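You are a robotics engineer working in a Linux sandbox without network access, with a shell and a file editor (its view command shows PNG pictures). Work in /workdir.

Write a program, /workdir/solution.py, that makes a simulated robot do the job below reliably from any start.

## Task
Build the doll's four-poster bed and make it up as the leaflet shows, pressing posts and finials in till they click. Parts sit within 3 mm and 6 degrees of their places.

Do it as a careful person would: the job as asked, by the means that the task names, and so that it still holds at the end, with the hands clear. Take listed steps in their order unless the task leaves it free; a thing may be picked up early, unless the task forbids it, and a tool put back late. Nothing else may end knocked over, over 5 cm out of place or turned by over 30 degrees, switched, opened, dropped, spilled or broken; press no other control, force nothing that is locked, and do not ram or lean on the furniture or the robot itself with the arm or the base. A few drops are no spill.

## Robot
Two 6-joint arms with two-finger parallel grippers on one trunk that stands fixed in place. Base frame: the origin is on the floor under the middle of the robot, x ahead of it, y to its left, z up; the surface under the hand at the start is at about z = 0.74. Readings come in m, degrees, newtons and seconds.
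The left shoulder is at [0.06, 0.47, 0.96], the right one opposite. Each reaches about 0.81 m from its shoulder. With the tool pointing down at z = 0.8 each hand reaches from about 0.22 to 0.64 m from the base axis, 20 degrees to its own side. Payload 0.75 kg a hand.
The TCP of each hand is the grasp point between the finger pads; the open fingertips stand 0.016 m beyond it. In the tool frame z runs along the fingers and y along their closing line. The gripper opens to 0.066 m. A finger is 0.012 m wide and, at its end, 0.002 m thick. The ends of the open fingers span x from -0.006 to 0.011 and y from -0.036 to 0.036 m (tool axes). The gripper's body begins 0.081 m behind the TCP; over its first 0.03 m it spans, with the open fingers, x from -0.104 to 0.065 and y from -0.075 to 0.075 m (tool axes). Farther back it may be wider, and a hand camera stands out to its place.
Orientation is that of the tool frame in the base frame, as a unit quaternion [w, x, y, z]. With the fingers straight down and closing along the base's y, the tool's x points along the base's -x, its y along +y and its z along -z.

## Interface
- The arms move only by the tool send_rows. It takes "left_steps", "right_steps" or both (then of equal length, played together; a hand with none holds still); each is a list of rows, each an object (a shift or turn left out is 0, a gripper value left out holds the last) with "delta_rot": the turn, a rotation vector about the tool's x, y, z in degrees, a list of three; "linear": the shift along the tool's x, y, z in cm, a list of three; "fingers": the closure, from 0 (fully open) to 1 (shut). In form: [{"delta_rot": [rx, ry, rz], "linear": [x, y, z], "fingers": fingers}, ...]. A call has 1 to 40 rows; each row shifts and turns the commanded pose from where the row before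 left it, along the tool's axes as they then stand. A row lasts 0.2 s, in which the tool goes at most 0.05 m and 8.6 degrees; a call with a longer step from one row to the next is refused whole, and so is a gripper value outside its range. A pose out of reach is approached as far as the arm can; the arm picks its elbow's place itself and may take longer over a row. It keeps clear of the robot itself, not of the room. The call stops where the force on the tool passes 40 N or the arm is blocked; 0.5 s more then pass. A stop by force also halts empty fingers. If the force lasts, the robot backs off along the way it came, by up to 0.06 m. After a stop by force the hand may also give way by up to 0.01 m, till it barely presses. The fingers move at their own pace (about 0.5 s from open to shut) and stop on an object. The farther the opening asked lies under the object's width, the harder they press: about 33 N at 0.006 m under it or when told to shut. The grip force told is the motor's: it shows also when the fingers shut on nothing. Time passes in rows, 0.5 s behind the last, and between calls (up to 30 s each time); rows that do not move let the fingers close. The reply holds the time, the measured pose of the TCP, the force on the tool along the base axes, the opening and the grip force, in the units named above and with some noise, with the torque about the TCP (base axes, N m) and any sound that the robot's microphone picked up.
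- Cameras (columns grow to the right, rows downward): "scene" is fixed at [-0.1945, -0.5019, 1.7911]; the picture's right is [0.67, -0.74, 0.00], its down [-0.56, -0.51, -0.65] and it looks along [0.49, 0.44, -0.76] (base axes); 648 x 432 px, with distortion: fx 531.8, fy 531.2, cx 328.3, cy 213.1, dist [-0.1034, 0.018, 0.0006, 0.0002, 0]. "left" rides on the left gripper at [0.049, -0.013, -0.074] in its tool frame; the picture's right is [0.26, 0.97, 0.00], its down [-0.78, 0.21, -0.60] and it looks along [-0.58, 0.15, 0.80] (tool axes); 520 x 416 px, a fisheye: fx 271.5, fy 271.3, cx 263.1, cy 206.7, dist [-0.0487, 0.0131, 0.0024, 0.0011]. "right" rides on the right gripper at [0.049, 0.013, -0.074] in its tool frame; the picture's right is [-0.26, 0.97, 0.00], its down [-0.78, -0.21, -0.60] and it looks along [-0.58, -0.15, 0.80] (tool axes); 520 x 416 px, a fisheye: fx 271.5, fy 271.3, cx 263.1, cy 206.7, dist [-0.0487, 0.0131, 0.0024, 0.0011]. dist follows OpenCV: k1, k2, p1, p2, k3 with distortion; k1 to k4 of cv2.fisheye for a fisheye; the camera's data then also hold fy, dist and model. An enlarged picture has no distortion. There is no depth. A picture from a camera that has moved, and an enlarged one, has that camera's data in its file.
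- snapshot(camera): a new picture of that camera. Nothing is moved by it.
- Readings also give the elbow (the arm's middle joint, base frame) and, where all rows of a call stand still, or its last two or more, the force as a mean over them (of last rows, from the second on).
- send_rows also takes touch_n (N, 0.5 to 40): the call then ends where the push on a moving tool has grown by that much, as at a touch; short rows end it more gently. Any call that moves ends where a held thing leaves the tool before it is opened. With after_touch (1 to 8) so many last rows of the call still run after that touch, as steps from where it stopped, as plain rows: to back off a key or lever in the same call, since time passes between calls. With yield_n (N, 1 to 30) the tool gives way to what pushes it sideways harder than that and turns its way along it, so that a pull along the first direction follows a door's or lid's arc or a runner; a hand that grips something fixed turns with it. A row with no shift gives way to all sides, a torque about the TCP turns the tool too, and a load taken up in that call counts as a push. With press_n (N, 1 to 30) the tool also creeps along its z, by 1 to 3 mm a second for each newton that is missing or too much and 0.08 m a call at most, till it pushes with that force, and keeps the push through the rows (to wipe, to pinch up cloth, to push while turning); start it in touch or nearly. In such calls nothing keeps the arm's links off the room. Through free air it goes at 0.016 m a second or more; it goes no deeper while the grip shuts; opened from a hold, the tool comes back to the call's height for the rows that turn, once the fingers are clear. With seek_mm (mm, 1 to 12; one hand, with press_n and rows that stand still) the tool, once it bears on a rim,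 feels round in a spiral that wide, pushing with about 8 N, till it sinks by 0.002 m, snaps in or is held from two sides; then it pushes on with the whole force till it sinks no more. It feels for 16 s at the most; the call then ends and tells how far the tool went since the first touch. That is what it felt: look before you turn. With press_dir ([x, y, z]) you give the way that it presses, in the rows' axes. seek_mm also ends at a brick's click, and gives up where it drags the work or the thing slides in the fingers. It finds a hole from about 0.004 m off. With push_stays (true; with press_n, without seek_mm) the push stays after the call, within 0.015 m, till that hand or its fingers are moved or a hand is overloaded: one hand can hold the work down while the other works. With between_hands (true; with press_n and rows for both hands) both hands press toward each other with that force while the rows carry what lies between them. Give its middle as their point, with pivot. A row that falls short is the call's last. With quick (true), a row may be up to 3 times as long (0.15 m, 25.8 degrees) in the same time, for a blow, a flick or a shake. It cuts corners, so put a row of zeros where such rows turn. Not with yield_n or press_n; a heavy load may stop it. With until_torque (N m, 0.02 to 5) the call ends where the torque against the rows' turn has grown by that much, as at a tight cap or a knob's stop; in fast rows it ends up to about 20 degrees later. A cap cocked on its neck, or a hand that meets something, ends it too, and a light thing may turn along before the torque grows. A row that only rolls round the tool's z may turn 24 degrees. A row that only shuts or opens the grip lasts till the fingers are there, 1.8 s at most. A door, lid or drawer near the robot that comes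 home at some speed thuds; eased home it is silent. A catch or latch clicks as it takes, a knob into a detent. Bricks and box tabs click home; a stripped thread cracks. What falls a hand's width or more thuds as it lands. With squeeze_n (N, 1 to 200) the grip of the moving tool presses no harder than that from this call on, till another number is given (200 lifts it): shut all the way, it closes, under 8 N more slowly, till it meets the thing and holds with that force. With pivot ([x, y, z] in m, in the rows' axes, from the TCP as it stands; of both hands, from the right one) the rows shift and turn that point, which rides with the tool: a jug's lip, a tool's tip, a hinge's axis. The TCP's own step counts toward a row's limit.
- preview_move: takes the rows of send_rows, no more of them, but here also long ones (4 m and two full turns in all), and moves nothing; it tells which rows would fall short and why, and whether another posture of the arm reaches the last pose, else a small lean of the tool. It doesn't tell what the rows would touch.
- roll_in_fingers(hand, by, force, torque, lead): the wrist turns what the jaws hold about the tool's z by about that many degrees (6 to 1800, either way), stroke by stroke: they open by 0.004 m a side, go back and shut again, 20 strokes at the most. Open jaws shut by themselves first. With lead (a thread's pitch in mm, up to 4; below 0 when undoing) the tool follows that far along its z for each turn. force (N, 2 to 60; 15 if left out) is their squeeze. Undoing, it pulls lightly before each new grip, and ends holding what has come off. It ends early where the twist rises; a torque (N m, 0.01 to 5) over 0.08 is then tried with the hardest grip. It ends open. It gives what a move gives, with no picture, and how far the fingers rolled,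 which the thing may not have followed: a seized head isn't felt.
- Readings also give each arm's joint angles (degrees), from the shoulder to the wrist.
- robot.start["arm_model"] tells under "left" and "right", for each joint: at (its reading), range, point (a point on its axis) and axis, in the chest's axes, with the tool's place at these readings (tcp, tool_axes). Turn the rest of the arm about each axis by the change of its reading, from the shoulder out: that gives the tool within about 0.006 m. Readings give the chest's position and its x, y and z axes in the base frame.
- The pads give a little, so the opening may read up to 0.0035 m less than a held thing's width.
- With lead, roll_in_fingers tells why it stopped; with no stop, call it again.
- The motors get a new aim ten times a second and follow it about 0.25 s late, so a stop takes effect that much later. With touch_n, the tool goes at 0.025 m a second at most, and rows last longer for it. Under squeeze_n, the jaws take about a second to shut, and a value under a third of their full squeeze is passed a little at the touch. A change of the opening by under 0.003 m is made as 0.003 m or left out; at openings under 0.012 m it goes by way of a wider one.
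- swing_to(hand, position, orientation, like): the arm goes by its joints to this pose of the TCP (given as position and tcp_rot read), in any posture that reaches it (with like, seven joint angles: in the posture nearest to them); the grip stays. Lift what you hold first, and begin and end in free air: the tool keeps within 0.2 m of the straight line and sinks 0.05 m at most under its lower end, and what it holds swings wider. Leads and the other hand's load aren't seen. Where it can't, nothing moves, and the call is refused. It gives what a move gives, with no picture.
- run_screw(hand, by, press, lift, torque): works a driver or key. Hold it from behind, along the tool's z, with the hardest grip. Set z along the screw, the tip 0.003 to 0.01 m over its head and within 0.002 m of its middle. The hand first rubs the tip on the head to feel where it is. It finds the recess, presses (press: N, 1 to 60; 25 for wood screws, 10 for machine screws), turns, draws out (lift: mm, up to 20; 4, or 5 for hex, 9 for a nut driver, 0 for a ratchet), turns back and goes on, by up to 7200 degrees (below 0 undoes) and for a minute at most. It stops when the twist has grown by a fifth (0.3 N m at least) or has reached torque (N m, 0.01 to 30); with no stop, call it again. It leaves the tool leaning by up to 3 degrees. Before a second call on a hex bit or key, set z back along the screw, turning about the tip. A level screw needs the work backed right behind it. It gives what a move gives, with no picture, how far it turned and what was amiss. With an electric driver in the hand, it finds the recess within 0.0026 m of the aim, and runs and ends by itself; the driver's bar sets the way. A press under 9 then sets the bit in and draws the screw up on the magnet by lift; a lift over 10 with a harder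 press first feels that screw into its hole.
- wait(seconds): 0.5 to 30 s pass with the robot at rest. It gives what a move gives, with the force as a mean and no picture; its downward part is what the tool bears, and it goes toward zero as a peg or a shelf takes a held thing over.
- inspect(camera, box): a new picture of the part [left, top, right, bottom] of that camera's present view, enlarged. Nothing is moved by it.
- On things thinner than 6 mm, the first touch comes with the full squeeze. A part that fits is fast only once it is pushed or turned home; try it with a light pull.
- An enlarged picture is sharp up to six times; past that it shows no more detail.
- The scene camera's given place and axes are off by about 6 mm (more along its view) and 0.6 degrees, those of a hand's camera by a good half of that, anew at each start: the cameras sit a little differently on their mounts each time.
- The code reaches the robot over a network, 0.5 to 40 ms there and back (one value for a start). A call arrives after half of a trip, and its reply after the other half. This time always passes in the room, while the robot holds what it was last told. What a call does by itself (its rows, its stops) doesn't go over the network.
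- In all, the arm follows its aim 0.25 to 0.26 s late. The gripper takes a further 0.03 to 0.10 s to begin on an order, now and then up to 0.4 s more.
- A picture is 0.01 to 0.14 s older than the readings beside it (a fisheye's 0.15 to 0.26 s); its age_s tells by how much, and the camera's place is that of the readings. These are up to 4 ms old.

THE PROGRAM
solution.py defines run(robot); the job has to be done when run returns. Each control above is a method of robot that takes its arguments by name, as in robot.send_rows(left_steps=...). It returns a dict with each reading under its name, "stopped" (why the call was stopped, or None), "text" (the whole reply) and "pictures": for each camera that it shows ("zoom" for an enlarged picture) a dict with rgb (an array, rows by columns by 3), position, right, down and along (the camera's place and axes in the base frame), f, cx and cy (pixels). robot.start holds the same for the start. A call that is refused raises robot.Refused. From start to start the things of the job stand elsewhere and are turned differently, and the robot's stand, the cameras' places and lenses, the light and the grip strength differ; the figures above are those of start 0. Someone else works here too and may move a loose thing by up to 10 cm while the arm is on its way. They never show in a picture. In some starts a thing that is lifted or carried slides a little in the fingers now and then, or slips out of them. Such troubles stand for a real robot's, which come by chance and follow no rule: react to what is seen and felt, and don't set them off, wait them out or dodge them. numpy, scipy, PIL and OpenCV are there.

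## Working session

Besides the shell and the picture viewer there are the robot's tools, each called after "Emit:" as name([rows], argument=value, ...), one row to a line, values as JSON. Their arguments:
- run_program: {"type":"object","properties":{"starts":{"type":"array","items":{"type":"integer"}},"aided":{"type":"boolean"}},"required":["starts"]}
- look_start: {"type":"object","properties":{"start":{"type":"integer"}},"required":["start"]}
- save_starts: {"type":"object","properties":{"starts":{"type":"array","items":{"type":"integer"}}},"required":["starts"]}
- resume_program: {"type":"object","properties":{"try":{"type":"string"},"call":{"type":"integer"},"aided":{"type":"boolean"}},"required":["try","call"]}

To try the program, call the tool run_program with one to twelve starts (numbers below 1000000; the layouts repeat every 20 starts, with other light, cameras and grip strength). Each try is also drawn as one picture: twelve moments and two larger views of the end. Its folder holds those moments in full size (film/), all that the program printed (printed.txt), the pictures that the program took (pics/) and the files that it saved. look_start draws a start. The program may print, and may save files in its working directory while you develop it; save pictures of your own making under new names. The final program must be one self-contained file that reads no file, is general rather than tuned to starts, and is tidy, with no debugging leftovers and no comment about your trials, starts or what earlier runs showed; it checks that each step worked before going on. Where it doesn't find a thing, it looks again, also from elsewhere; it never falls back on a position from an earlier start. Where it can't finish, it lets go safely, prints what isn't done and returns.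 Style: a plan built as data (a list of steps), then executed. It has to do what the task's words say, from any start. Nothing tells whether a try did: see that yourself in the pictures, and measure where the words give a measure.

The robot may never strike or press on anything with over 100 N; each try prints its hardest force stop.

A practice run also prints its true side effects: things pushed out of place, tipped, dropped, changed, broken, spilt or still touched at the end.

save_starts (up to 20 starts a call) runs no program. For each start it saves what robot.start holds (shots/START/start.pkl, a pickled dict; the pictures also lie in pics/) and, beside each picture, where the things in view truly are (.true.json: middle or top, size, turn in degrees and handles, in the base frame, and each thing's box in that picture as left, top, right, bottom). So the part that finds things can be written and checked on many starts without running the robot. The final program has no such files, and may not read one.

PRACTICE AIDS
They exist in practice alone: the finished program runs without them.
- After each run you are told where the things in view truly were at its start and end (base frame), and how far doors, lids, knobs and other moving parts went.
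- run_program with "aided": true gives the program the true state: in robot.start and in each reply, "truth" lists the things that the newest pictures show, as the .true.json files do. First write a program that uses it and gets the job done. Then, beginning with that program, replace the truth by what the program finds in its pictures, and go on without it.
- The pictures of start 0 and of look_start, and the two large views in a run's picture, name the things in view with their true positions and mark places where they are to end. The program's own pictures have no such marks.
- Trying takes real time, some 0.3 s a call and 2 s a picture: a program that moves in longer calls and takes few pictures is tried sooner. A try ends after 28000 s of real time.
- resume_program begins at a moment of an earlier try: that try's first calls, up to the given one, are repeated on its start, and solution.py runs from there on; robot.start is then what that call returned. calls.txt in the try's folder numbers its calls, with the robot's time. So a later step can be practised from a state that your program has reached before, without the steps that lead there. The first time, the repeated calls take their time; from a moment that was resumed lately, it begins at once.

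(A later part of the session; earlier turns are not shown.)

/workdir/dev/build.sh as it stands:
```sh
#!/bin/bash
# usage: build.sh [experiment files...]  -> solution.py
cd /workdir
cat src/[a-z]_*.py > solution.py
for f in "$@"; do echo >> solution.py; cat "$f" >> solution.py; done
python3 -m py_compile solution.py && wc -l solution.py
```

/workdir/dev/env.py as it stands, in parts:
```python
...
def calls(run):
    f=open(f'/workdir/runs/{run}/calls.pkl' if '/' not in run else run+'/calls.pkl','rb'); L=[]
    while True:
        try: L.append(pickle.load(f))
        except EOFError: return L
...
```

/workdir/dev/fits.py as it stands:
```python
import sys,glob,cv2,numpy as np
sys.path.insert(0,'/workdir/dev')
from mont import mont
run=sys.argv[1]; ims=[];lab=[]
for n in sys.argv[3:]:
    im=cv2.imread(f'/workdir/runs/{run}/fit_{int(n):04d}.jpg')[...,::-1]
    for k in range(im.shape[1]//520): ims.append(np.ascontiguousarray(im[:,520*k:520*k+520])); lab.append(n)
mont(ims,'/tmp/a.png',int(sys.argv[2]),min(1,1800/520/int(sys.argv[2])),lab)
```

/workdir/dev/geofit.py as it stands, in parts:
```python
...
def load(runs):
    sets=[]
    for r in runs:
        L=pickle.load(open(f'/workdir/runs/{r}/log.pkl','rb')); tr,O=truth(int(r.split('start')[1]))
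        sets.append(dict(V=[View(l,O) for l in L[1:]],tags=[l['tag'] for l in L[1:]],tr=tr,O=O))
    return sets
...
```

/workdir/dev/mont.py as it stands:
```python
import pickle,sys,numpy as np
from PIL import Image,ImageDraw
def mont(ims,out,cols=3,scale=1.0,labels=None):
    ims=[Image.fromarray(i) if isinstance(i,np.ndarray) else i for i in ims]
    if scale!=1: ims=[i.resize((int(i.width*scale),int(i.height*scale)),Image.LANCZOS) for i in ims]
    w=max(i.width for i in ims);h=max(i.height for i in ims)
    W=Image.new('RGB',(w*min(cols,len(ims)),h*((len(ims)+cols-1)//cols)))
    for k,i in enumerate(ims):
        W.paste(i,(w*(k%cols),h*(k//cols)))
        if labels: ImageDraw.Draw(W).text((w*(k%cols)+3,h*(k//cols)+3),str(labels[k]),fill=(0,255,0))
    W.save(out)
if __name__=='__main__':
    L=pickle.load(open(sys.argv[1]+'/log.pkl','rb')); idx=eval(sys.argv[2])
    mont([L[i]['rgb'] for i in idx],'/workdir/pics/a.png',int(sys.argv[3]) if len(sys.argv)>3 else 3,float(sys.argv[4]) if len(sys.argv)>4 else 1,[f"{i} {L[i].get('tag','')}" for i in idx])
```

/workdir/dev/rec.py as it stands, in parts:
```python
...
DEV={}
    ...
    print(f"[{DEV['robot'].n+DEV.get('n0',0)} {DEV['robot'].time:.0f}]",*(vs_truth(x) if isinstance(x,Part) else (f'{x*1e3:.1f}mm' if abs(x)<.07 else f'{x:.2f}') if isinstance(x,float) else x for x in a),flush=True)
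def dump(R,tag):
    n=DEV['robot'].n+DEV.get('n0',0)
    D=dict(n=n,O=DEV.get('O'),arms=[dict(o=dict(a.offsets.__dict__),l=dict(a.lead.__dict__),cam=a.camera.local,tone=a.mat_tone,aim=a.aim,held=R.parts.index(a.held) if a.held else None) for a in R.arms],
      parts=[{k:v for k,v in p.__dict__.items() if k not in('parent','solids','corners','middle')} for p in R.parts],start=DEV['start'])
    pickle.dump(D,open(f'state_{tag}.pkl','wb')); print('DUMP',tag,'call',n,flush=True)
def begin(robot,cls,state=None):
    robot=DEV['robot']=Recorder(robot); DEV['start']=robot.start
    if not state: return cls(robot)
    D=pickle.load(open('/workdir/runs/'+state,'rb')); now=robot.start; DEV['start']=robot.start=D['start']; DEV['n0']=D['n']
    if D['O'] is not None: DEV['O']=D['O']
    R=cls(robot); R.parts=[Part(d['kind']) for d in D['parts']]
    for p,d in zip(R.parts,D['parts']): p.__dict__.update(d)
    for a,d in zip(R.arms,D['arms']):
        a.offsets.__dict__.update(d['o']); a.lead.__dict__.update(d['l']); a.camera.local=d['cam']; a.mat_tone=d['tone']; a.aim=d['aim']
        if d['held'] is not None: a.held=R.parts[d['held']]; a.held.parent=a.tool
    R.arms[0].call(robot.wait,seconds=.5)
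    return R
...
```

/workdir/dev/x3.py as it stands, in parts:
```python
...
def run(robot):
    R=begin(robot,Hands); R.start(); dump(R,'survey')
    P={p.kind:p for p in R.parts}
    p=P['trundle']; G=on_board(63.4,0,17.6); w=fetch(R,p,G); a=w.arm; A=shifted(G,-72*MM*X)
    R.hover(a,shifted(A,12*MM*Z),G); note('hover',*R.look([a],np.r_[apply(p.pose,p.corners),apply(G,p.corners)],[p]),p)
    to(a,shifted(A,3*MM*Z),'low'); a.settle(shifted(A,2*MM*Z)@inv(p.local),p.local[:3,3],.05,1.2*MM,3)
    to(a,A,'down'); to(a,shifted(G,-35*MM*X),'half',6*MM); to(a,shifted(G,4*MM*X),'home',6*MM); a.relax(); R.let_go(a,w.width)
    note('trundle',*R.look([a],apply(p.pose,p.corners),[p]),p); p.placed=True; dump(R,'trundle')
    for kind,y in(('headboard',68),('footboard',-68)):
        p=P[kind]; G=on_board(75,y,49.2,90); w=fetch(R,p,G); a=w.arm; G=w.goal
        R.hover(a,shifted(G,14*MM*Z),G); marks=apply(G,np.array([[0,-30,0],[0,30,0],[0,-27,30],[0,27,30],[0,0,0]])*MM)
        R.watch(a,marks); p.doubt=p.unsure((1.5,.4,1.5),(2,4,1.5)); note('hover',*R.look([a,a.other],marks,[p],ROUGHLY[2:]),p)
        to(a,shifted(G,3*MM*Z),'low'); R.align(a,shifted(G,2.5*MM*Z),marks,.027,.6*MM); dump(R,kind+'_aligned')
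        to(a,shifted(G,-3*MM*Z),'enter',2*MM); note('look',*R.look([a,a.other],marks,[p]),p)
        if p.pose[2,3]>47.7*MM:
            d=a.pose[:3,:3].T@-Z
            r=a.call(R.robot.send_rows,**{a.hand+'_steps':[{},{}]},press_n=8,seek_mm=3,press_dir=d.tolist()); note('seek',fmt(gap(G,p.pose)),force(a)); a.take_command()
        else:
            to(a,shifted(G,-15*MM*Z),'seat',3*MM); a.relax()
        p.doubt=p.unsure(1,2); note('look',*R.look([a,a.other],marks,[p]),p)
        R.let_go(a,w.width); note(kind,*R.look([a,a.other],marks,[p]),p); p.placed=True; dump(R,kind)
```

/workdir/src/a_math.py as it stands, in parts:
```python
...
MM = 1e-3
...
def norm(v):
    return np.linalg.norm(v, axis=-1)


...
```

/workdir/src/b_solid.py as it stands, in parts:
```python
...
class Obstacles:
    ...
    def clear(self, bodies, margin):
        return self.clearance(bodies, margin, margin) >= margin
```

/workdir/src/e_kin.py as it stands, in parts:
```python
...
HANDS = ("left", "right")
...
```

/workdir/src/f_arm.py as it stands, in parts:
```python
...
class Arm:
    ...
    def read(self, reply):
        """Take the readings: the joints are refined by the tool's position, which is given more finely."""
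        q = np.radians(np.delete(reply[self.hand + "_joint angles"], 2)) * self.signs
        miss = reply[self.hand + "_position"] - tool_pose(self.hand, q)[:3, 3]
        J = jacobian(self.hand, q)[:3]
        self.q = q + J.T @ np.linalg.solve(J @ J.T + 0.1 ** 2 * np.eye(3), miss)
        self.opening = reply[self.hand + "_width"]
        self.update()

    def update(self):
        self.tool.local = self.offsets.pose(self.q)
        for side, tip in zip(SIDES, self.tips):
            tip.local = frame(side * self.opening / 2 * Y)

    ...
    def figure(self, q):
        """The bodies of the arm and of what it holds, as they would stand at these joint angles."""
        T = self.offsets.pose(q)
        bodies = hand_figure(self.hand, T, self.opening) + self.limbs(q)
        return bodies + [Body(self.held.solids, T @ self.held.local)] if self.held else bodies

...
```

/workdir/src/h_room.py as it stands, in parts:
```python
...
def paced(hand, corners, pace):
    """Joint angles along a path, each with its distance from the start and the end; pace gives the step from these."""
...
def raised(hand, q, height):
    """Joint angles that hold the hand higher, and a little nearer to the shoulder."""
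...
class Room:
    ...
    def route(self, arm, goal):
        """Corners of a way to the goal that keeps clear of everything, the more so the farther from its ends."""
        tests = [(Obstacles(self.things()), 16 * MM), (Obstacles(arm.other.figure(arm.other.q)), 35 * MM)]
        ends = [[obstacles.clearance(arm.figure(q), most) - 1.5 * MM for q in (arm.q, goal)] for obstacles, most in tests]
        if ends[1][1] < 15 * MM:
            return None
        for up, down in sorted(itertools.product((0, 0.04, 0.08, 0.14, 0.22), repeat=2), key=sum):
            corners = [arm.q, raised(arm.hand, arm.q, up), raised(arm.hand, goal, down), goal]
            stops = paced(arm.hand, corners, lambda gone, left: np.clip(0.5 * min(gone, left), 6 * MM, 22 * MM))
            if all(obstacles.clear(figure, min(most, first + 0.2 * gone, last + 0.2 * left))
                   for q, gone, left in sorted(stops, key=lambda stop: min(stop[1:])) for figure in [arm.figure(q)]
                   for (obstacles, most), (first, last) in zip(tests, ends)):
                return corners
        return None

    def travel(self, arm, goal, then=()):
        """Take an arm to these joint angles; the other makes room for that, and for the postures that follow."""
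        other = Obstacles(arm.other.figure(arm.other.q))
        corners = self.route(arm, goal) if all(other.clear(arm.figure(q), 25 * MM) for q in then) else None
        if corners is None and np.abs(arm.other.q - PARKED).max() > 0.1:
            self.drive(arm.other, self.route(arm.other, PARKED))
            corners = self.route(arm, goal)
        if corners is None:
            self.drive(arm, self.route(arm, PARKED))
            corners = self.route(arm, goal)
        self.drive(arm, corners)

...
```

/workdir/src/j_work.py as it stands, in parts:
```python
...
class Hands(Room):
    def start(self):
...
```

```bash
cd /workdir; export OMP_NUM_THREADS=1 OPENBLAS_NUM_THREADS=1; python3 - <<'E'
p='/workdir/src/h_room.py'; s=open(p).read()
a=s.index("        for up, down in sorted("); b=s.index("    def travel(")
s=s[:a]+'''        heights = sorted(itertools.product((0, 0.04, 0.08, 0.14, 0.22), repeat=2), key=sum)
        for (share, growth), (up, down) in itertools.product([(1, 0.15), (0.6, 0.04)], heights):
            corners = [arm.q, raised(arm.hand, arm.q, up), raised(arm.hand, goal, down), goal]
            stops = paced(arm.hand, corners, lambda gone, left: np.clip(0.5 * min(gone, left), 6 * MM, 22 * MM))
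            if all(obstacles.clear(figure, share * min(most, first + growth * gone, last + growth * left))
                   for q, gone, left in sorted(stops, key=lambda stop: min(stop[1:])) for figure in [arm.figure(q)]
                   for (obstacles, most), (first, last) in zip(tests, ends)):
                return corners
        return None

'''+s[b:]
open(p,'w').write(s)
p='/workdir/dev/rec.py'; s=open(p).read()
s=s.replace('''    D=pickle.load(open('/workdir/runs/'+state,'rb')); now=robot.start;''','''    D=pickle.load(open(state,'rb')); now=robot.start;''')
s=s.replace('''    if not state: return cls(robot)
''','''    import glob
    if robot.start['time']==0: return cls(robot)
    key=[robot.start[h+'_position'] for h in HANDS]
    if not state:
        L=[(norm(np.ravel(pickle.load(open(f,'rb')).get('key',9))-np.ravel(key))+abs(pickle.load(open(f,'rb')).get('t',-9)-robot.start['time']),f) for f in sorted(glob.glob('/workdir/runs/*/state_*.pkl'))[-200:]]
        state=min(L)[1]; print('resuming',state,round(min(L)[0],3))
''').replace("D=dict(n=n,","D=dict(n=n,tag=tag,key=[DEV['robot'].last[h+'_position'] for h in HANDS],t=DEV['robot'].time,").replace("DEV['n0']=D['n']","DEV['n0']=D['n']; DEV['tag']=D.get('tag'); DEV['extra']=D.get('extra')").replace("def dump(R,tag):","def dump(R,tag,**extra):").replace("D=dict(n=n,","D=dict(n=n,extra=extra,")
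open(p,'w').write(s)
p='/workdir/dev/x3.py'; s=open(p).read()
s=s.replace("R=begin(robot,Hands); R.start(); dump(R,'survey')","R=begin(robot,Hands)\n    if not R.parts: R.start(); dump(R,'survey')")
open(p,'w').write(s)
import pickle,glob
for r in ['023_start41','023_start44']:
    f=f'/workdir/runs/{r}/state_survey.pkl'; D=pickle.load(open(f,'rb'))
    g=open(f'/workdir/runs/{r}/calls.pkl','rb'); L=[pickle.load(g) for _ in range(37)]
    D.update(tag='survey',key=[L[36][2][h+'_position'] for h in('left','right')],t=L[36][2]['time']); pickle.dump(D,open(f,'wb'))
E
dev/build.sh dev/rec.py dev/x3.py; tail -3 runs/023_start41/calls.txt
```

```text
1696 solution.py
54 115.4 s wait
55 115.4 s inspect
56 122.5 s send_rows
```

Emit:
resume_program(try="023_start41", call=36, aided=true)

```text
start 41: the program ran to its end; ended at 366 s after 164 calls; force stops 0; side effects: none; picture: runs/024_start41/film.png
truly, at the start (base frame, m): linen trundle middle [0.334, 0.065, 0.758], turned 4.0 degrees; headboard middle [0.34, 0.205, 0.777], turned -90.0 degrees; footboard middle [0.34, -0.165, 0.766], turned -90.0 degrees; striped mattress middle [0.449, 0.213, 0.758], turned -5.0 degrees; patchwork quilt middle [0.573, 0.326, 0.753], turned -23.0 degrees; bed pillow middle [0.283, 0.302, 0.753], turned -65.0 degrees; canopy frame middle [0.44, -0.21, 0.757], turned -90.0 degrees; bed post middle [0.545, -0.145, 0.808], turned -90.0 degrees; bed post middle [0.545, -0.203, 0.808], turned -90.0 degrees; bed post middle [0.545, -0.261, 0.808], turned -90.0 degrees; bed post middle [0.545, -0.319, 0.808], turned -90.0 degrees; brass finial middle [0.56, 0.161, 0.755], turned 71.0 degrees; brass finial middle [0.278, 0.154, 0.746], turned 175.0 degrees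; brass finial middle [0.367, -0.296, 0.755], turned 178.0 degrees; brass finial middle [0.363, -0.258, 0.755], turned -26.0 degrees; grey project board middle [0.45, 0.02, 0.751], turned -90.0 degrees
truly, at the end (base frame, m): linen trundle middle [0.518, 0.025, 0.776], turned -89.0 degrees; headboard middle [0.533, 0.09, 0.82], turned -179.0 degrees; footboard middle [0.531, -0.043, 0.804], turned -1.0 degrees; striped mattress middle [0.449, 0.213, 0.758], turned -5.0 degrees; patchwork quilt middle [0.573, 0.326, 0.753], turned -23.0 degrees; bed pillow middle [0.283, 0.302, 0.753], turned -65.0 degrees; canopy frame middle [0.44, -0.21, 0.757], turned -90.0 degrees; bed post middle [0.545, -0.145, 0.808], turned -90.0 degrees; bed post middle [0.545, -0.203, 0.808], turned -90.0 degrees; bed post middle [0.545, -0.261, 0.808], turned -90.0 degrees; bed post middle [0.545, -0.319, 0.808], turned -90.0 degrees; brass finial middle [0.562, 0.161, 0.755], turned -17.0 degrees; brass finial middle [0.278, 0.154, 0.746], turned 175.0 degrees; brass finial middle [0.367, -0.292, 0.755], turned 88.0 degrees; brass finial middle [0.365, -0.255, 0.755], turned 63.0 degrees; bed frame middle [0.51, 0.025, 0.774], turned -91.0 degrees
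rd@[73.1 68.7 86.1] yaw-90.0 tilt2.4 (true [74 70 86] -89 2)
[99 203] low [-0.8  0.  -1.2] [ 0.05  0.1  -0.05] [ 3.7 -2.8  1. ]
[108 209] align 0.48 [0.4 1.7 0.9] [ 0.48  0.67 -0.65] headboard@[74.3 66.5 78.8] yaw-89.4 tilt0.8 (true [75 68 78] -90 3)
[117 218] align 0.57 [-0.   1.3  1.2] [ 1.49  0.83 -0.25] headboard@[74.6 67.5 78.5] yaw-89.8 tilt1.7 (true [76 70 78] 270 2)
[126 226] align 0.72 [-0.3  1.8 -1.2] [ 2.01 -0.05 -0.08] headboard@[75.3 67.2 80.8] yaw-89.9 tilt2.0 (true [76 70 80] 269 2)
[135 234] align 0.63 [-0.1 -0.4  1.1] [ 0.62 -0.02 -0.22] headboard@[75.1 68.7 78.6] yaw-89.8 tilt0.6 (true [76 72 78] 270 0)
DUMP headboard_aligned call 135
[136 238] enter [ 1.3 -0.9  4.4] [-0.4  -0.6  -0.25] [-0.7  2.3  3.3]
[139 239] look 0.64 headboard@[75.9 67.3 78.5] yaw-90.2 tilt0.8 (true [77 70 78] 269 0)
  [104 257.9] the left tool went since the first touch: [-0.0003, 0.0002, -0.0048]
[140 258] seek [ 3.2 -1.4 -3.2] [ 0.05 -1.91  1.53] [-0.7  5.6  7.2]
[144 260] look 0.38 headboard@[77.1 66.4 74.2] yaw-87.5 tilt0.9 (true [77 70 76] -89 8)
[149 265] headboard 0.38 headboard@[76.3 65.7 73.2] yaw-88.9 tilt1.3 (true [79 69 71] -90 14)
DUMP headboard call 149
[155 276] examined 0.83 footboard@[-111.  -186.1   17. ] yaw-0.2 tilt1.7 (true [-110 -185   17] 0 0)
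[155 276] plan right 0.48 True tilt 30 30
[159 284] seen 0.84 footboard@[-110.4 -185.2   17.2] yaw-0.1 tilt1.4 (true [-110 -185   17] 0 0)
[162 286] seen 0.76 footboard@[-110.3 -185.3   17.3] yaw-0.1 tilt1.3 (true [-110 -185   17] 0 0)
[164 289] gripped 0.6mm 3.1mm 4.0mm
[167 292] in hand 0.82 footboard@[-109.  -183.6   42.8] yaw-0.4 tilt3.2 (true [-109 -184   42] 0 1)
[176 326] hover 0.80 footboard@[ 74.4 -73.5  77.5] yaw90.1 tilt2.7 (true [ 77 -71  77] 90 4)
[177 328] low [-1.1 -0.4 -1.1] [-0.25  0.05 -0.01] [ 4.   4.4 -1.7]
[186 335] align 0.71 [ 0.2  0.2 -0.2] [-0.46  0.61 -0.1 ] footboard@[ 74.6 -68.4  68.9] yaw90.1 tilt0.8 (true [ 77 -66  68] 90 1)
DUMP footboard_aligned call 186
[187 338] enter [0.  0.3 1.7] [ 0.26 -0.2  -0.3 ] [-3.  -2.   1.5]
[190 339] look 0.84 footboard@[ 75.3 -68.   64.9] yaw89.7 tilt0.3 (true [ 78 -65  64] 89 2)
  [155 358.7] the right tool went since the first touch: [0.0002, 0.0009, -0.0014]
[191 359] seek [  3.6   2.7 -11.2] [ 0.37 -1.42 -1.1 ] [-7.1 -8.2 10.3]
[195 360] look 0.79 footboard@[ 80.3 -67.4  55.5] yaw88.9 tilt1.6 (true [ 81 -63  55] 89 0)
[200 366] footboard 0.77 footboard@[ 80.  -67.4  55.8] yaw89.2 tilt0.9 (true [ 81 -63  55] 89 0)
DUMP footboard call 200
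```

```bash
cd /workdir; head -30 runs/024_start41/printed.txt | cut -c1-170; ls runs/024_start41/*.jpg | sed 's/.*fit_//;s/.jpg//' | tr '\n' ' '; python3 dev/fits.py 024_start41 4 71 108 139 149 186 200 2>&1 | tail -1
```

```text
resuming /workdir/runs/023_start41/state_survey.pkl 0.0
[43 94] examined 0.60 trundle@[-116.5   44.9    9.4] yaw94.2 tilt1.0 (true [-116   45    9] 94 0)
[43 94] plan right 2.12 True tilt 31 30
[48 109] seen 0.54 trundle@[-116.5   44.9    9.5] yaw94.3 tilt1.1 (true [-116   45    9] 94 0)
[51 112] seen 0.54 trundle@[-116.5   44.9    9.6] yaw94.4 tilt1.1 (true [-116   45    9] 94 0)
[54 115] gripped 0.7mm 7.7mm 10.0mm
[57 118] in hand 0.44 trundle@[-118.5   44.6   32.8] yaw95.0 tilt1.0 (true [-118   44   32] 95 0)
[61 132] hover 0.43 trundle@[-8.8 -1.9 39.1] yaw-0.1 tilt0.3 (true [-9 -2 38] 0 1)
[62 134] low [0.7 2.5 1.5] [ 0.51 -0.11  0.12] [-0.3 -1.6  0.2]
[64 136] down [0.  1.2 0.9] [ 0.26 -0.03  0.08] [-1.5 -4.3  0.1]
[65 138] half [-2.6  3.1  0.6] [0.45 0.01 0.19] [-2.7 -3.3  0.3]
[66 140] home [-2.   3.   1.6] [0.63 0.02 0.14] [-3. -5.  1.]
[71 146] trundle 0.85 trundle@[64.7  3.6 28. ] yaw-0.1 tilt0.6 (true [66  3 27] 0 0)
DUMP trundle call 71
[77 159] examined 0.85 headboard@[-110.2  185.1   29.1] yaw0.1 tilt0.1 (true [-110  185   28] 0 0)
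[77 159] plan left 0.24 True tilt 15 15
[82 174] seen 0.86 headboard@[-110.1  185.    29.1] yaw-0.0 tilt0.2 (true [-110  185   28] 0 0)
[85 177] seen 0.79 headboard@[-110.1  185.    29.2] yaw-0.0 tilt0.2 (true [-110  185   28] 0 0)
[89 181] gripped 0.6mm 3.1mm 4.0mm
[92 183] in hand 0.89 headboard@[-110.8  185.5   53.7] yaw0.2 tilt1.2 (true [-110  185   52] 0 0)
[98 200] hover 0.59 headboard@[73.1 68.7 86.1] yaw-90.0 tilt2.4 (true [74 70 86] -89 2)
[99 203] low [-0.8  0.  -1.2] [ 0.05  0.1  -0.05] [ 3.7 -2.8  1. ]
[108 209] align 0.48 [0.4 1.7 0.9] [ 0.48  0.67 -0.65] headboard@[74.3 66.5 78.8] yaw-89.4 tilt0.8 (true [75 68 78] -90 3)
[117 218] align 0.57 [-0.   1.3  1.2] [ 1.49  0.83 -0.25] headboard@[74.6 67.5 78.5] yaw-89.8 tilt1.7 (true [76 70 78] 270 2)
[126 226] align 0.72 [-0.3  1.8 -1.2] [ 2.01 -0.05 -0.08] headboard@[75.3 67.2 80.8] yaw-89.9 tilt2.0 (true [76 70 80] 269 2)
[135 234] align 0.63 [-0.1 -0.4  1.1] [ 0.62 -0.02 -0.22] headboard@[75.1 68.7 78.6] yaw-89.8 tilt0.6 (true [76 72 78] 270 0)
DUMP headboard_aligned call 135
[136 238] enter [ 1.3 -0.9  4.4] [-0.4  -0.6  -0.25] [-0.7  2.3  3.3]
[139 239] look 0.64 headboard@[75.9 67.3 78.5] yaw-90.2 tilt0.8 (true [77 70 78] 269 0)
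  [104 257.9] the left tool went since the first touch: [-0.0003, 0.0002, -0.0048]
0043 0048 0051 0057 0061 0071 0077 0082 0085 0092 0098 0108 0117 0126 0135 0139 0144 0149 0155 0159 0162 0167 0176 0186 0190 0195 0200 
```

```bash
cd /workdir; wc -l src/* dev/*; cat dev/build.sh
```

```text
    79 src/a_math.py
   134 src/b_solid.py
   104 src/c_model.py
   206 src/d_vision.py
   101 src/e_kin.py
   270 src/f_arm.py
   163 src/g_find.py
   222 src/h_room.py
   193 src/i_plan.py
   110 src/j_work.py
    10 dev/a1.py
    12 dev/a2.py
    52 dev/base.py
     6 dev/build.sh
    15 dev/col.py
    14 dev/collect.py
    24 dev/dry.py
    14 dev/edgetest.py
    44 dev/env.py
    17 dev/errfit.py
    11 dev/fin.py
    50 dev/fingfit.py
     8 dev/fits.py
    62 dev/geofit.py
    30 dev/idtest.py
    26 dev/kin0.py
   465 dev/loc.pkl
    31 dev/loc.py
    14 dev/mont.py
    21 dev/partfit.py
    66 dev/partfit2.py
    27 dev/pick.py
    41 dev/plantest.py
    74 dev/rec.py
     0 dev/scene_poses.pkl
    66 dev/view0.py
    13 dev/x1.py
     8 dev/x2.py
    38 dev/x3.py
    28 dev/xb.py
    13 dev/xs.py
  2882 total
#!/bin/bash
# usage: build.sh [experiment files...]  -> solution.py
cd /workdir
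cat src/[a-z]_*.py > solution.py
for f in "$@"; do echo >> solution.py; cat "$f" >> solution.py; done
python3 -m py_compile solution.py && wc -l solution.py
```

```bash
cd /workdir; cat src/a_math.py src/b_solid.py src/c_model.py
```

```text
import collections
import copy
import functools
import itertools

import cv2
import numpy as np
from scipy import ndimage
from scipy.linalg import block_diag
from scipy.spatial import ConvexHull
from scipy.spatial.transform import Rotation

# ---------------------------------------------------------------- frames
MM = 1e-3
X, Y, Z = np.eye(3)


def unit(v):
    v = np.asarray(v, float)
    return v / np.maximum(np.linalg.norm(v, axis=-1, keepdims=True), 1e-12)


def norm(v):
    return np.linalg.norm(v, axis=-1)


def turn(axis, degrees):
    return Rotation.from_rotvec(unit(axis) * np.radians(degrees)).as_matrix()


def rotvec(R):
    return Rotation.from_matrix(R[:3, :3]).as_rotvec()


def frame(p=(0, 0, 0), R=np.eye(3)):
    T = np.eye(4)
    T[:3, :3], T[:3, 3] = R, p
    return T


def inv(T):
    return frame(-T[:3, :3].T @ T[:3, 3], T[:3, :3].T)


def apply(T, P):
    return np.asarray(P) @ T[:3, :3].T + T[:3, 3]


def shifted(T, d):
    return frame(T[:3, 3] + d, T[:3, :3])


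def nudged(T, d):
    """T shifted by d[:3] and turned about its own origin by d[3:], both in the outer axes."""
    return frame(T[:3, 3] + d[:3], Rotation.from_rotvec(d[3:]).as_matrix() @ T[:3, :3])


def gap(A, B):
    """The nudge that takes A to B."""
    return np.r_[B[:3, 3] - A[:3, 3], rotvec(B[:3, :3] @ A[:3, :3].T)]


def between(a, b):
    """The least rotation that takes direction a to direction b."""
    c = np.cross(a, b)
    return turn(c, np.degrees(np.arctan2(norm(c), np.dot(a, b))))


def angle(a, b):
    return np.degrees(np.arccos(np.clip(np.dot(unit(a), unit(b)), -1, 1)))


def thinned(points, spacing):
    return points[np.unique(np.round(points / spacing), axis=0, return_index=True)[1]]


def spread(mm, degrees):
    """The covariance of a pose, from its spread along and about the three axes."""
    return np.diag(np.r_[np.broadcast_to(mm, 3) * MM, np.radians(np.broadcast_to(degrees, 3))] ** 2)


# ---------------------------------------------------------------- solids and bodies
class Solid:
    """A convex piece of one material, given by its corner points in mm."""

    def __init__(self, points, material):
        self.material = material
        self.points = np.asarray(points, float) * MM
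        hull = ConvexHull(self.points)
        planes = hull.equations
        self.planes = planes[np.unique(planes.round(6) + 0.0, axis=0, return_index=True)[1]]
        face, corner = np.nonzero(hull.neighbors > np.arange(len(planes))[:, None])
        sides = np.stack([planes[face, :3], planes[hull.neighbors[face, corner], :3]], 1)
        ends = np.stack([hull.simplices[face, (corner + 1) % 3], hull.simplices[face, (corner + 2) % 3]], 1)
        real = (sides[:, 0] * sides[:, 1]).sum(1) < 0.9999
        self.ends, self.sides = self.points[ends[real]], sides[real]
        self.centre = (self.points.min(0) + self.points.max(0)) / 2
        self.half, self.radius = self.points.max(0) - self.centre, norm(self.points - self.centre).max()

    def wire(self):
        """Points along the edges."""
        return thinned(np.concatenate([np.linspace(a, b, int(norm(b - a) / 0.003) + 2) for a, b in self.ends]), 1.5 * MM)

    def heights(self, points):
        """How far each point lies outside each face."""
        return points @ self.planes[:, :3].T + self.planes[:, 3]

    def hit(self, origin, rays):
        """Where rays from origin enter the solid (inf if they miss), and the normal there."""
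        slope = rays @ self.planes[:, :3].T
        slope[np.abs(slope) < 1e-9] = 1e-9
        t = -(self.planes[:, :3] @ origin + self.planes[:, 3]) / slope
        enter = np.where(slope < 0, t, -np.inf)
        face = enter.argmax(1)
        t_in = enter[np.arange(len(rays)), face]
        inside = (t_in < np.where(slope > 0, t, np.inf).min(1)) & (t_in > 0)
        return np.where(inside, t_in, np.inf), self.planes[face, :3]


def box(x, y, z, material):
    return Solid(list(itertools.product(x, y, z)), material)


def about(middle, half):
    return middle - half, middle + half


def ring(radius, z, at=(0, 0), n=24):
    a = np.arange(n) * 2 * np.pi / n
    return np.c_[at[0] + radius * np.cos(a), at[1] + radius * np.sin(a), np.full(n, z)]


def bore(at, z, radius):
    """The dark mouth of a round hole."""
    return Solid(np.r_[ring(radius, z, at), ring(radius, z + 0.02, at)], "hole")


def turned(material, *pieces):
    """A body of revolution about z, from convex pieces of its (z, radius) outline."""
    return [Solid(np.concatenate([ring(r, z) for z, r in piece]), material) for piece in pieces]


def cushion(size, corner, edge, material):
    """A box with rounded upright corners and rounded upper and lower edges."""
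    points = []
    for a, b in itertools.product(np.radians(np.arange(0, 91, 22.5)), np.radians([0, 30, 60, 90])):
        r = corner - edge + edge * np.cos(b)
        points.append([size[0] / 2 - corner + r * np.cos(a), size[1] / 2 - corner + r * np.sin(a),
                       size[2] / 2 - edge + edge * np.sin(b)])
    signs = np.array(list(itertools.product((-1, 1), repeat=3)))
    return Solid((np.array(points)[:, None] * signs).reshape(-1, 3) + [0, 0, size[2] / 2], material)


class Body:
    """Solids that move together. `local` is their pose on the parent, or on the board if there is none."""

    def __init__(self, solids=(), local=np.eye(4), parent=None):
        self.solids, self.local, self.parent = solids, local, parent

    @property
    def pose(self):
        return self.parent.pose @ self.local if self.parent else self.local

    def rides_on(self, other):
        return self is other or bool(self.parent and self.parent.rides_on(other))


def cast(bodies, origin, rays):
    """For each ray: the distance to the first solid, its material and normal, and its body's number."""
    depth, normal = np.full(len(rays), np.inf), np.zeros((len(rays), 3))
    material, owner = np.full(len(rays), "", "U10"), np.full(len(rays), -1)
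    for number, body in enumerate(bodies):
        R = body.pose[:3, :3]
        o, d = apply(inv(body.pose), origin), rays @ R
        centres = np.array([s.centre for s in body.solids]) - o
        radii = np.array([s.radius for s in body.solids])
        near = (centres ** 2).sum(1)[:, None] - (centres @ d.T) ** 2 < radii[:, None] ** 2
        for solid, row in zip(body.solids, near):
            i = np.flatnonzero(row)
            if len(i):
                t, n = solid.hit(o, d[i])
                first = t < depth[i]
                i = i[first]
                depth[i], normal[i], material[i], owner[i] = t[first], n[first] @ R.T, solid.material, number
    return depth, material, normal, owner


class Obstacles:
    """Bodies as they stand now, made ready for testing others against them."""

    def __init__(self, bodies):
        self.pieces = [(solid, pose) for body in bodies for pose in [body.pose] for solid in body.solids if solid.material != "hole"]
        poses = np.array([pose for _, pose in self.pieces]).reshape(-1, 4, 4)
        centres, halves = (np.reshape([getattr(solid, name) for solid, _ in self.pieces], (-1, 3, 1)) for name in ("centre", "half"))
        self.centres = (poses[:, :3, :3] @ centres)[..., 0] + poses[:, :3, 3]
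        self.halves = (np.abs(poses[:, :3, :3]) @ halves)[..., 0]

    def clearance(self, bodies, enough, least=-np.inf):
        """How far the bodies keep from these, up to `enough`; the search ends once it is under `least`."""
        other, result = Obstacles(bodies), enough
        apart = (np.abs(other.centres[:, None] - self.centres) - other.halves[:, None] - self.halves).max(-1)
        for i, j in sorted(zip(*np.nonzero(apart < enough)), key=apart.__getitem__):
            (a, A), (b, B) = other.pieces[i], self.pieces[j]
            D = inv(B) @ A
            if b.heights(apply(D, a.points)).min(0).max() < result > a.heights(apply(inv(D), b.points)).min(0).max():
                result = min(result, b.heights(apply(D, a.wire)).max(1).min(), a.heights(apply(inv(D), b.wire)).max(1).min())
                if result < least:
                    break
        return result

    def clear(self, bodies, margin):
        return self.clearance(bodies, margin, margin) >= margin


# ---------------------------------------------------------------- the kit, in mm
# The board's frame: origin in the middle of the mat's top, x away from the robot, z up.
SIDES = (-1, 1)
TABLE_Z, FLOOR_Z, DECK_Z, FRAME_Z = -9.0, 17.6, 39.0, 50.0
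BOARD_HALF = np.array([160, 390]) * MM
BED_X = 75.0
SOCKETS = [(BED_X + 36 * a, 68.0 * b) for a in (1, -1) for b in SIDES]
POST_HOLDERS = [(95.0, -165.0 - 58 * k) for k in range(4)]
FINIAL_STANDS = [(-115.0, a * y) for a in SIDES for y in (275.0, 330.0)]
PANEL_HOLDERS = {"headboard": (-110.0, 185.0), "footboard": (-110.0, -185.0)}


def board_solids():
    solids = [box((-160, 160), (-390, 390), (TABLE_Z, -0.01), "pine"),
              box((-160, 160), (-390, 390), (-0.01, 0), "mat"),
              box((-25, 133), (-105, 105), (0, FLOOR_Z), "pine"),
              box(about(BED_X, 29.5), (-61, 61), (36.9, DECK_Z), "pine")]
    for x, y in SOCKETS:
        solids += [box(about(x, 6.95), about(y, 6.95), (FLOOR_Z, FRAME_Z), "mahogany"), bore((x, y), FRAME_Z, 4.26)]
    for a in SIDES:
        solids += [box(about(BED_X, 29.05), about(68 * a, 6.95), (34.4, 49.2), "mahogany"),
                   box(about(BED_X, 27.65), about(68 * a, 2.4), (49.2, 49.22), "hole"),
                   box(about(BED_X + 32.25 * a, 2.75), (-61.05, 61.05), (36.9, 47.2), "mahogany"),
                   box(about(BED_X, 32), about(54.8 * a, 3.3), (FLOOR_Z, 36.9), "mahogany")]
    for x, y in PANEL_HOLDERS.values():
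        solids.append(box(about(x, 8.2), about(y, 33.8), (0, 13), "pine"))
    for x, y in FINIAL_STANDS:
        solids += [box(about(x, 9.6), about(y, 9.6), (0, 8), "pine"), bore((x, y), 8, 3.7)]
    for x, y in POST_HOLDERS:
        solids += [box(about(x, 10.5), about(y, 10.5), (0, 11.6), "pine"), bore((x, y), 11.6, 4.3)]
    return solids


def surround_solids():
    """The table, its brink, over which a thing may stick out, and the room that the leaflet takes up."""
    leaflet = [(x, y, z) for x, z in [(180, TABLE_Z), (390, 260), (390, TABLE_Z)] for y in (-270, 270)]
    return [box((-184, 420), (-600, 600), (-50, TABLE_Z), "table"), box((-215, -184), (-600, 600), (-50, TABLE_Z), "brink"),
            Solid(leaflet, "")]


def trundle_solids():
    nose = [(x, a * y, z) for x, y, top in [(36.4, 49.2, 16.2), (41, 45.6, 13.6)] for a in SIDES for z in (0, top)]
    solids = [box((-27, -23.7), (-52, 52), (0.5, 17.5), "mahogany"), box((-23.7, -21.2), (-46.3, 46.3), (0, 16.2), "pine"),
              box((-21.2, 36.4), (-46.3, 46.3), (0, 1.8), "pine"), Solid(nose, "pine"),
              *(box((-23.7, 36.4), about(47.75 * a, 1.45), (0, 16.2), "pine") for a in SIDES)]
    for piece in ([(-41, 3.6), (-39.6, 5), (-35, 5), (-33, 2.3)], [(-33, 2.3), (-27, 2.3)]):
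        solids.append(Solid(np.concatenate([ring(r, x) for x, r in piece])[:, [2, 0, 1]] + [0, 0, 9.3], "brass"))
    return solids


def panel_solids(height, arch):
    outline = [(-1, 0), (1, 0)] + [(a, height - arch * a * a) for a in np.linspace(-1, 1, 9)]
    return [Solid([(x, 26.8 * a, z) for x in (-2, 2) for a, z in outline], "panel")]


def quilt_solids():
    patches = [((-10.25, 10.25), (30.75, 40.6)), ((10.25, 20.5), (20.5, 30.75)), ((-20.5, -10.25), (20.5, 30.75)),
               ((20.5, 27.6), (10.25, 20.5)), ((-27.6, -20.5), (10.25, 20.5))]
    return [cushion((56, 82, 9), 9, 3.3, "patchwork"),
            *(box(x, a * np.array(y), (3, 9.02), "rose") for x, y in patches for a in SIDES)]


def canopy_solids():
    solids = [box((-34.1, 34.1), (-2.9, 2.9), (0.5, 16.9), "mahogany")]
    for a in SIDES:
        solids += [box(about(36 * a, 1.9), (-61.55, 61.55), (0.5, 16), "mahogany"),
                   box((-29.55, 29.55), about(68 * a, 1.9), (0.5, 16), "mahogany")]
        for b in SIDES:
            solids += [box(about(36 * a, 6.45), about(68 * b, 6.45), (0, 17), "mahogany"),
                       bore((36 * a, 68 * b), 17, 3.62)]
    return solids


SHAPES = {
    "trundle": trundle_solids(),
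    "headboard": panel_solids(56, 6.7),
    "footboard": panel_solids(34, 6.2),
    "mattress": [cushion((56, 119, 18), 9, 3.5, "ticking")],
    "pillow": [cushion((44, 26, 12), 8, 3.5, "linen")],
    "quilt": quilt_solids(),
    "canopy": canopy_solids(),
    "post": turned("mahogany", [(0, 2.5), (2.5, 3.7), (11.5, 3.7)], [(11.5, 6.3), (17, 6.3), (19.5, 4.1)],
                   [(19.5, 4.1), (29, 5.9), (37, 5.9), (45.5, 4)], [(45.5, 4), (48.5, 5.8), (51.5, 5.8), (54.5, 4.4)],
                   [(54.5, 4.4), (64, 5.3), (82, 5.2), (102, 3.9)], [(102, 3.9), (105.5, 6), (109.5, 6)],
                   [(109.5, 2.9), (115, 2.9), (117.5, 1.5)]),
    "finial": turned("brass", [(0, 1.7), (2.3, 3), (7.2, 3)], [(7.2, 5.4), (9.2, 5.4), (11, 3.4)],
                     [(11, 3.4), (13.3, 5.9), (20.5, 5.9), (24, 3.7), (26.3, 0.7)]),
}

FLAT, ON_ITS_SIDE, ON_ITS_FACE = np.eye(4), frame(6 * MM * Z, turn(Y, 90)), frame(2 * MM * Z, turn(Y, 90))
Kind = collections.namedtuple("Kind", "rests yaw_period yaw_step lopsided")
KINDS = {
    "trundle": Kind([FLAT], 360, 12, False),
    "canopy": Kind([FLAT], 180, 6, False),
    "quilt": Kind([FLAT], 180, 12, False),
    "mattress": Kind([FLAT], 180, 9, False),
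    "pillow": Kind([FLAT], 180, 15, False),
    "finial": Kind([ON_ITS_SIDE], 360, 30, True),
    "post": Kind([ON_ITS_SIDE], 360, 8, True),
    "headboard": Kind([ON_ITS_FACE], 360, 12, True),
    "footboard": Kind([ON_ITS_FACE], 360, 12, True),
}
```

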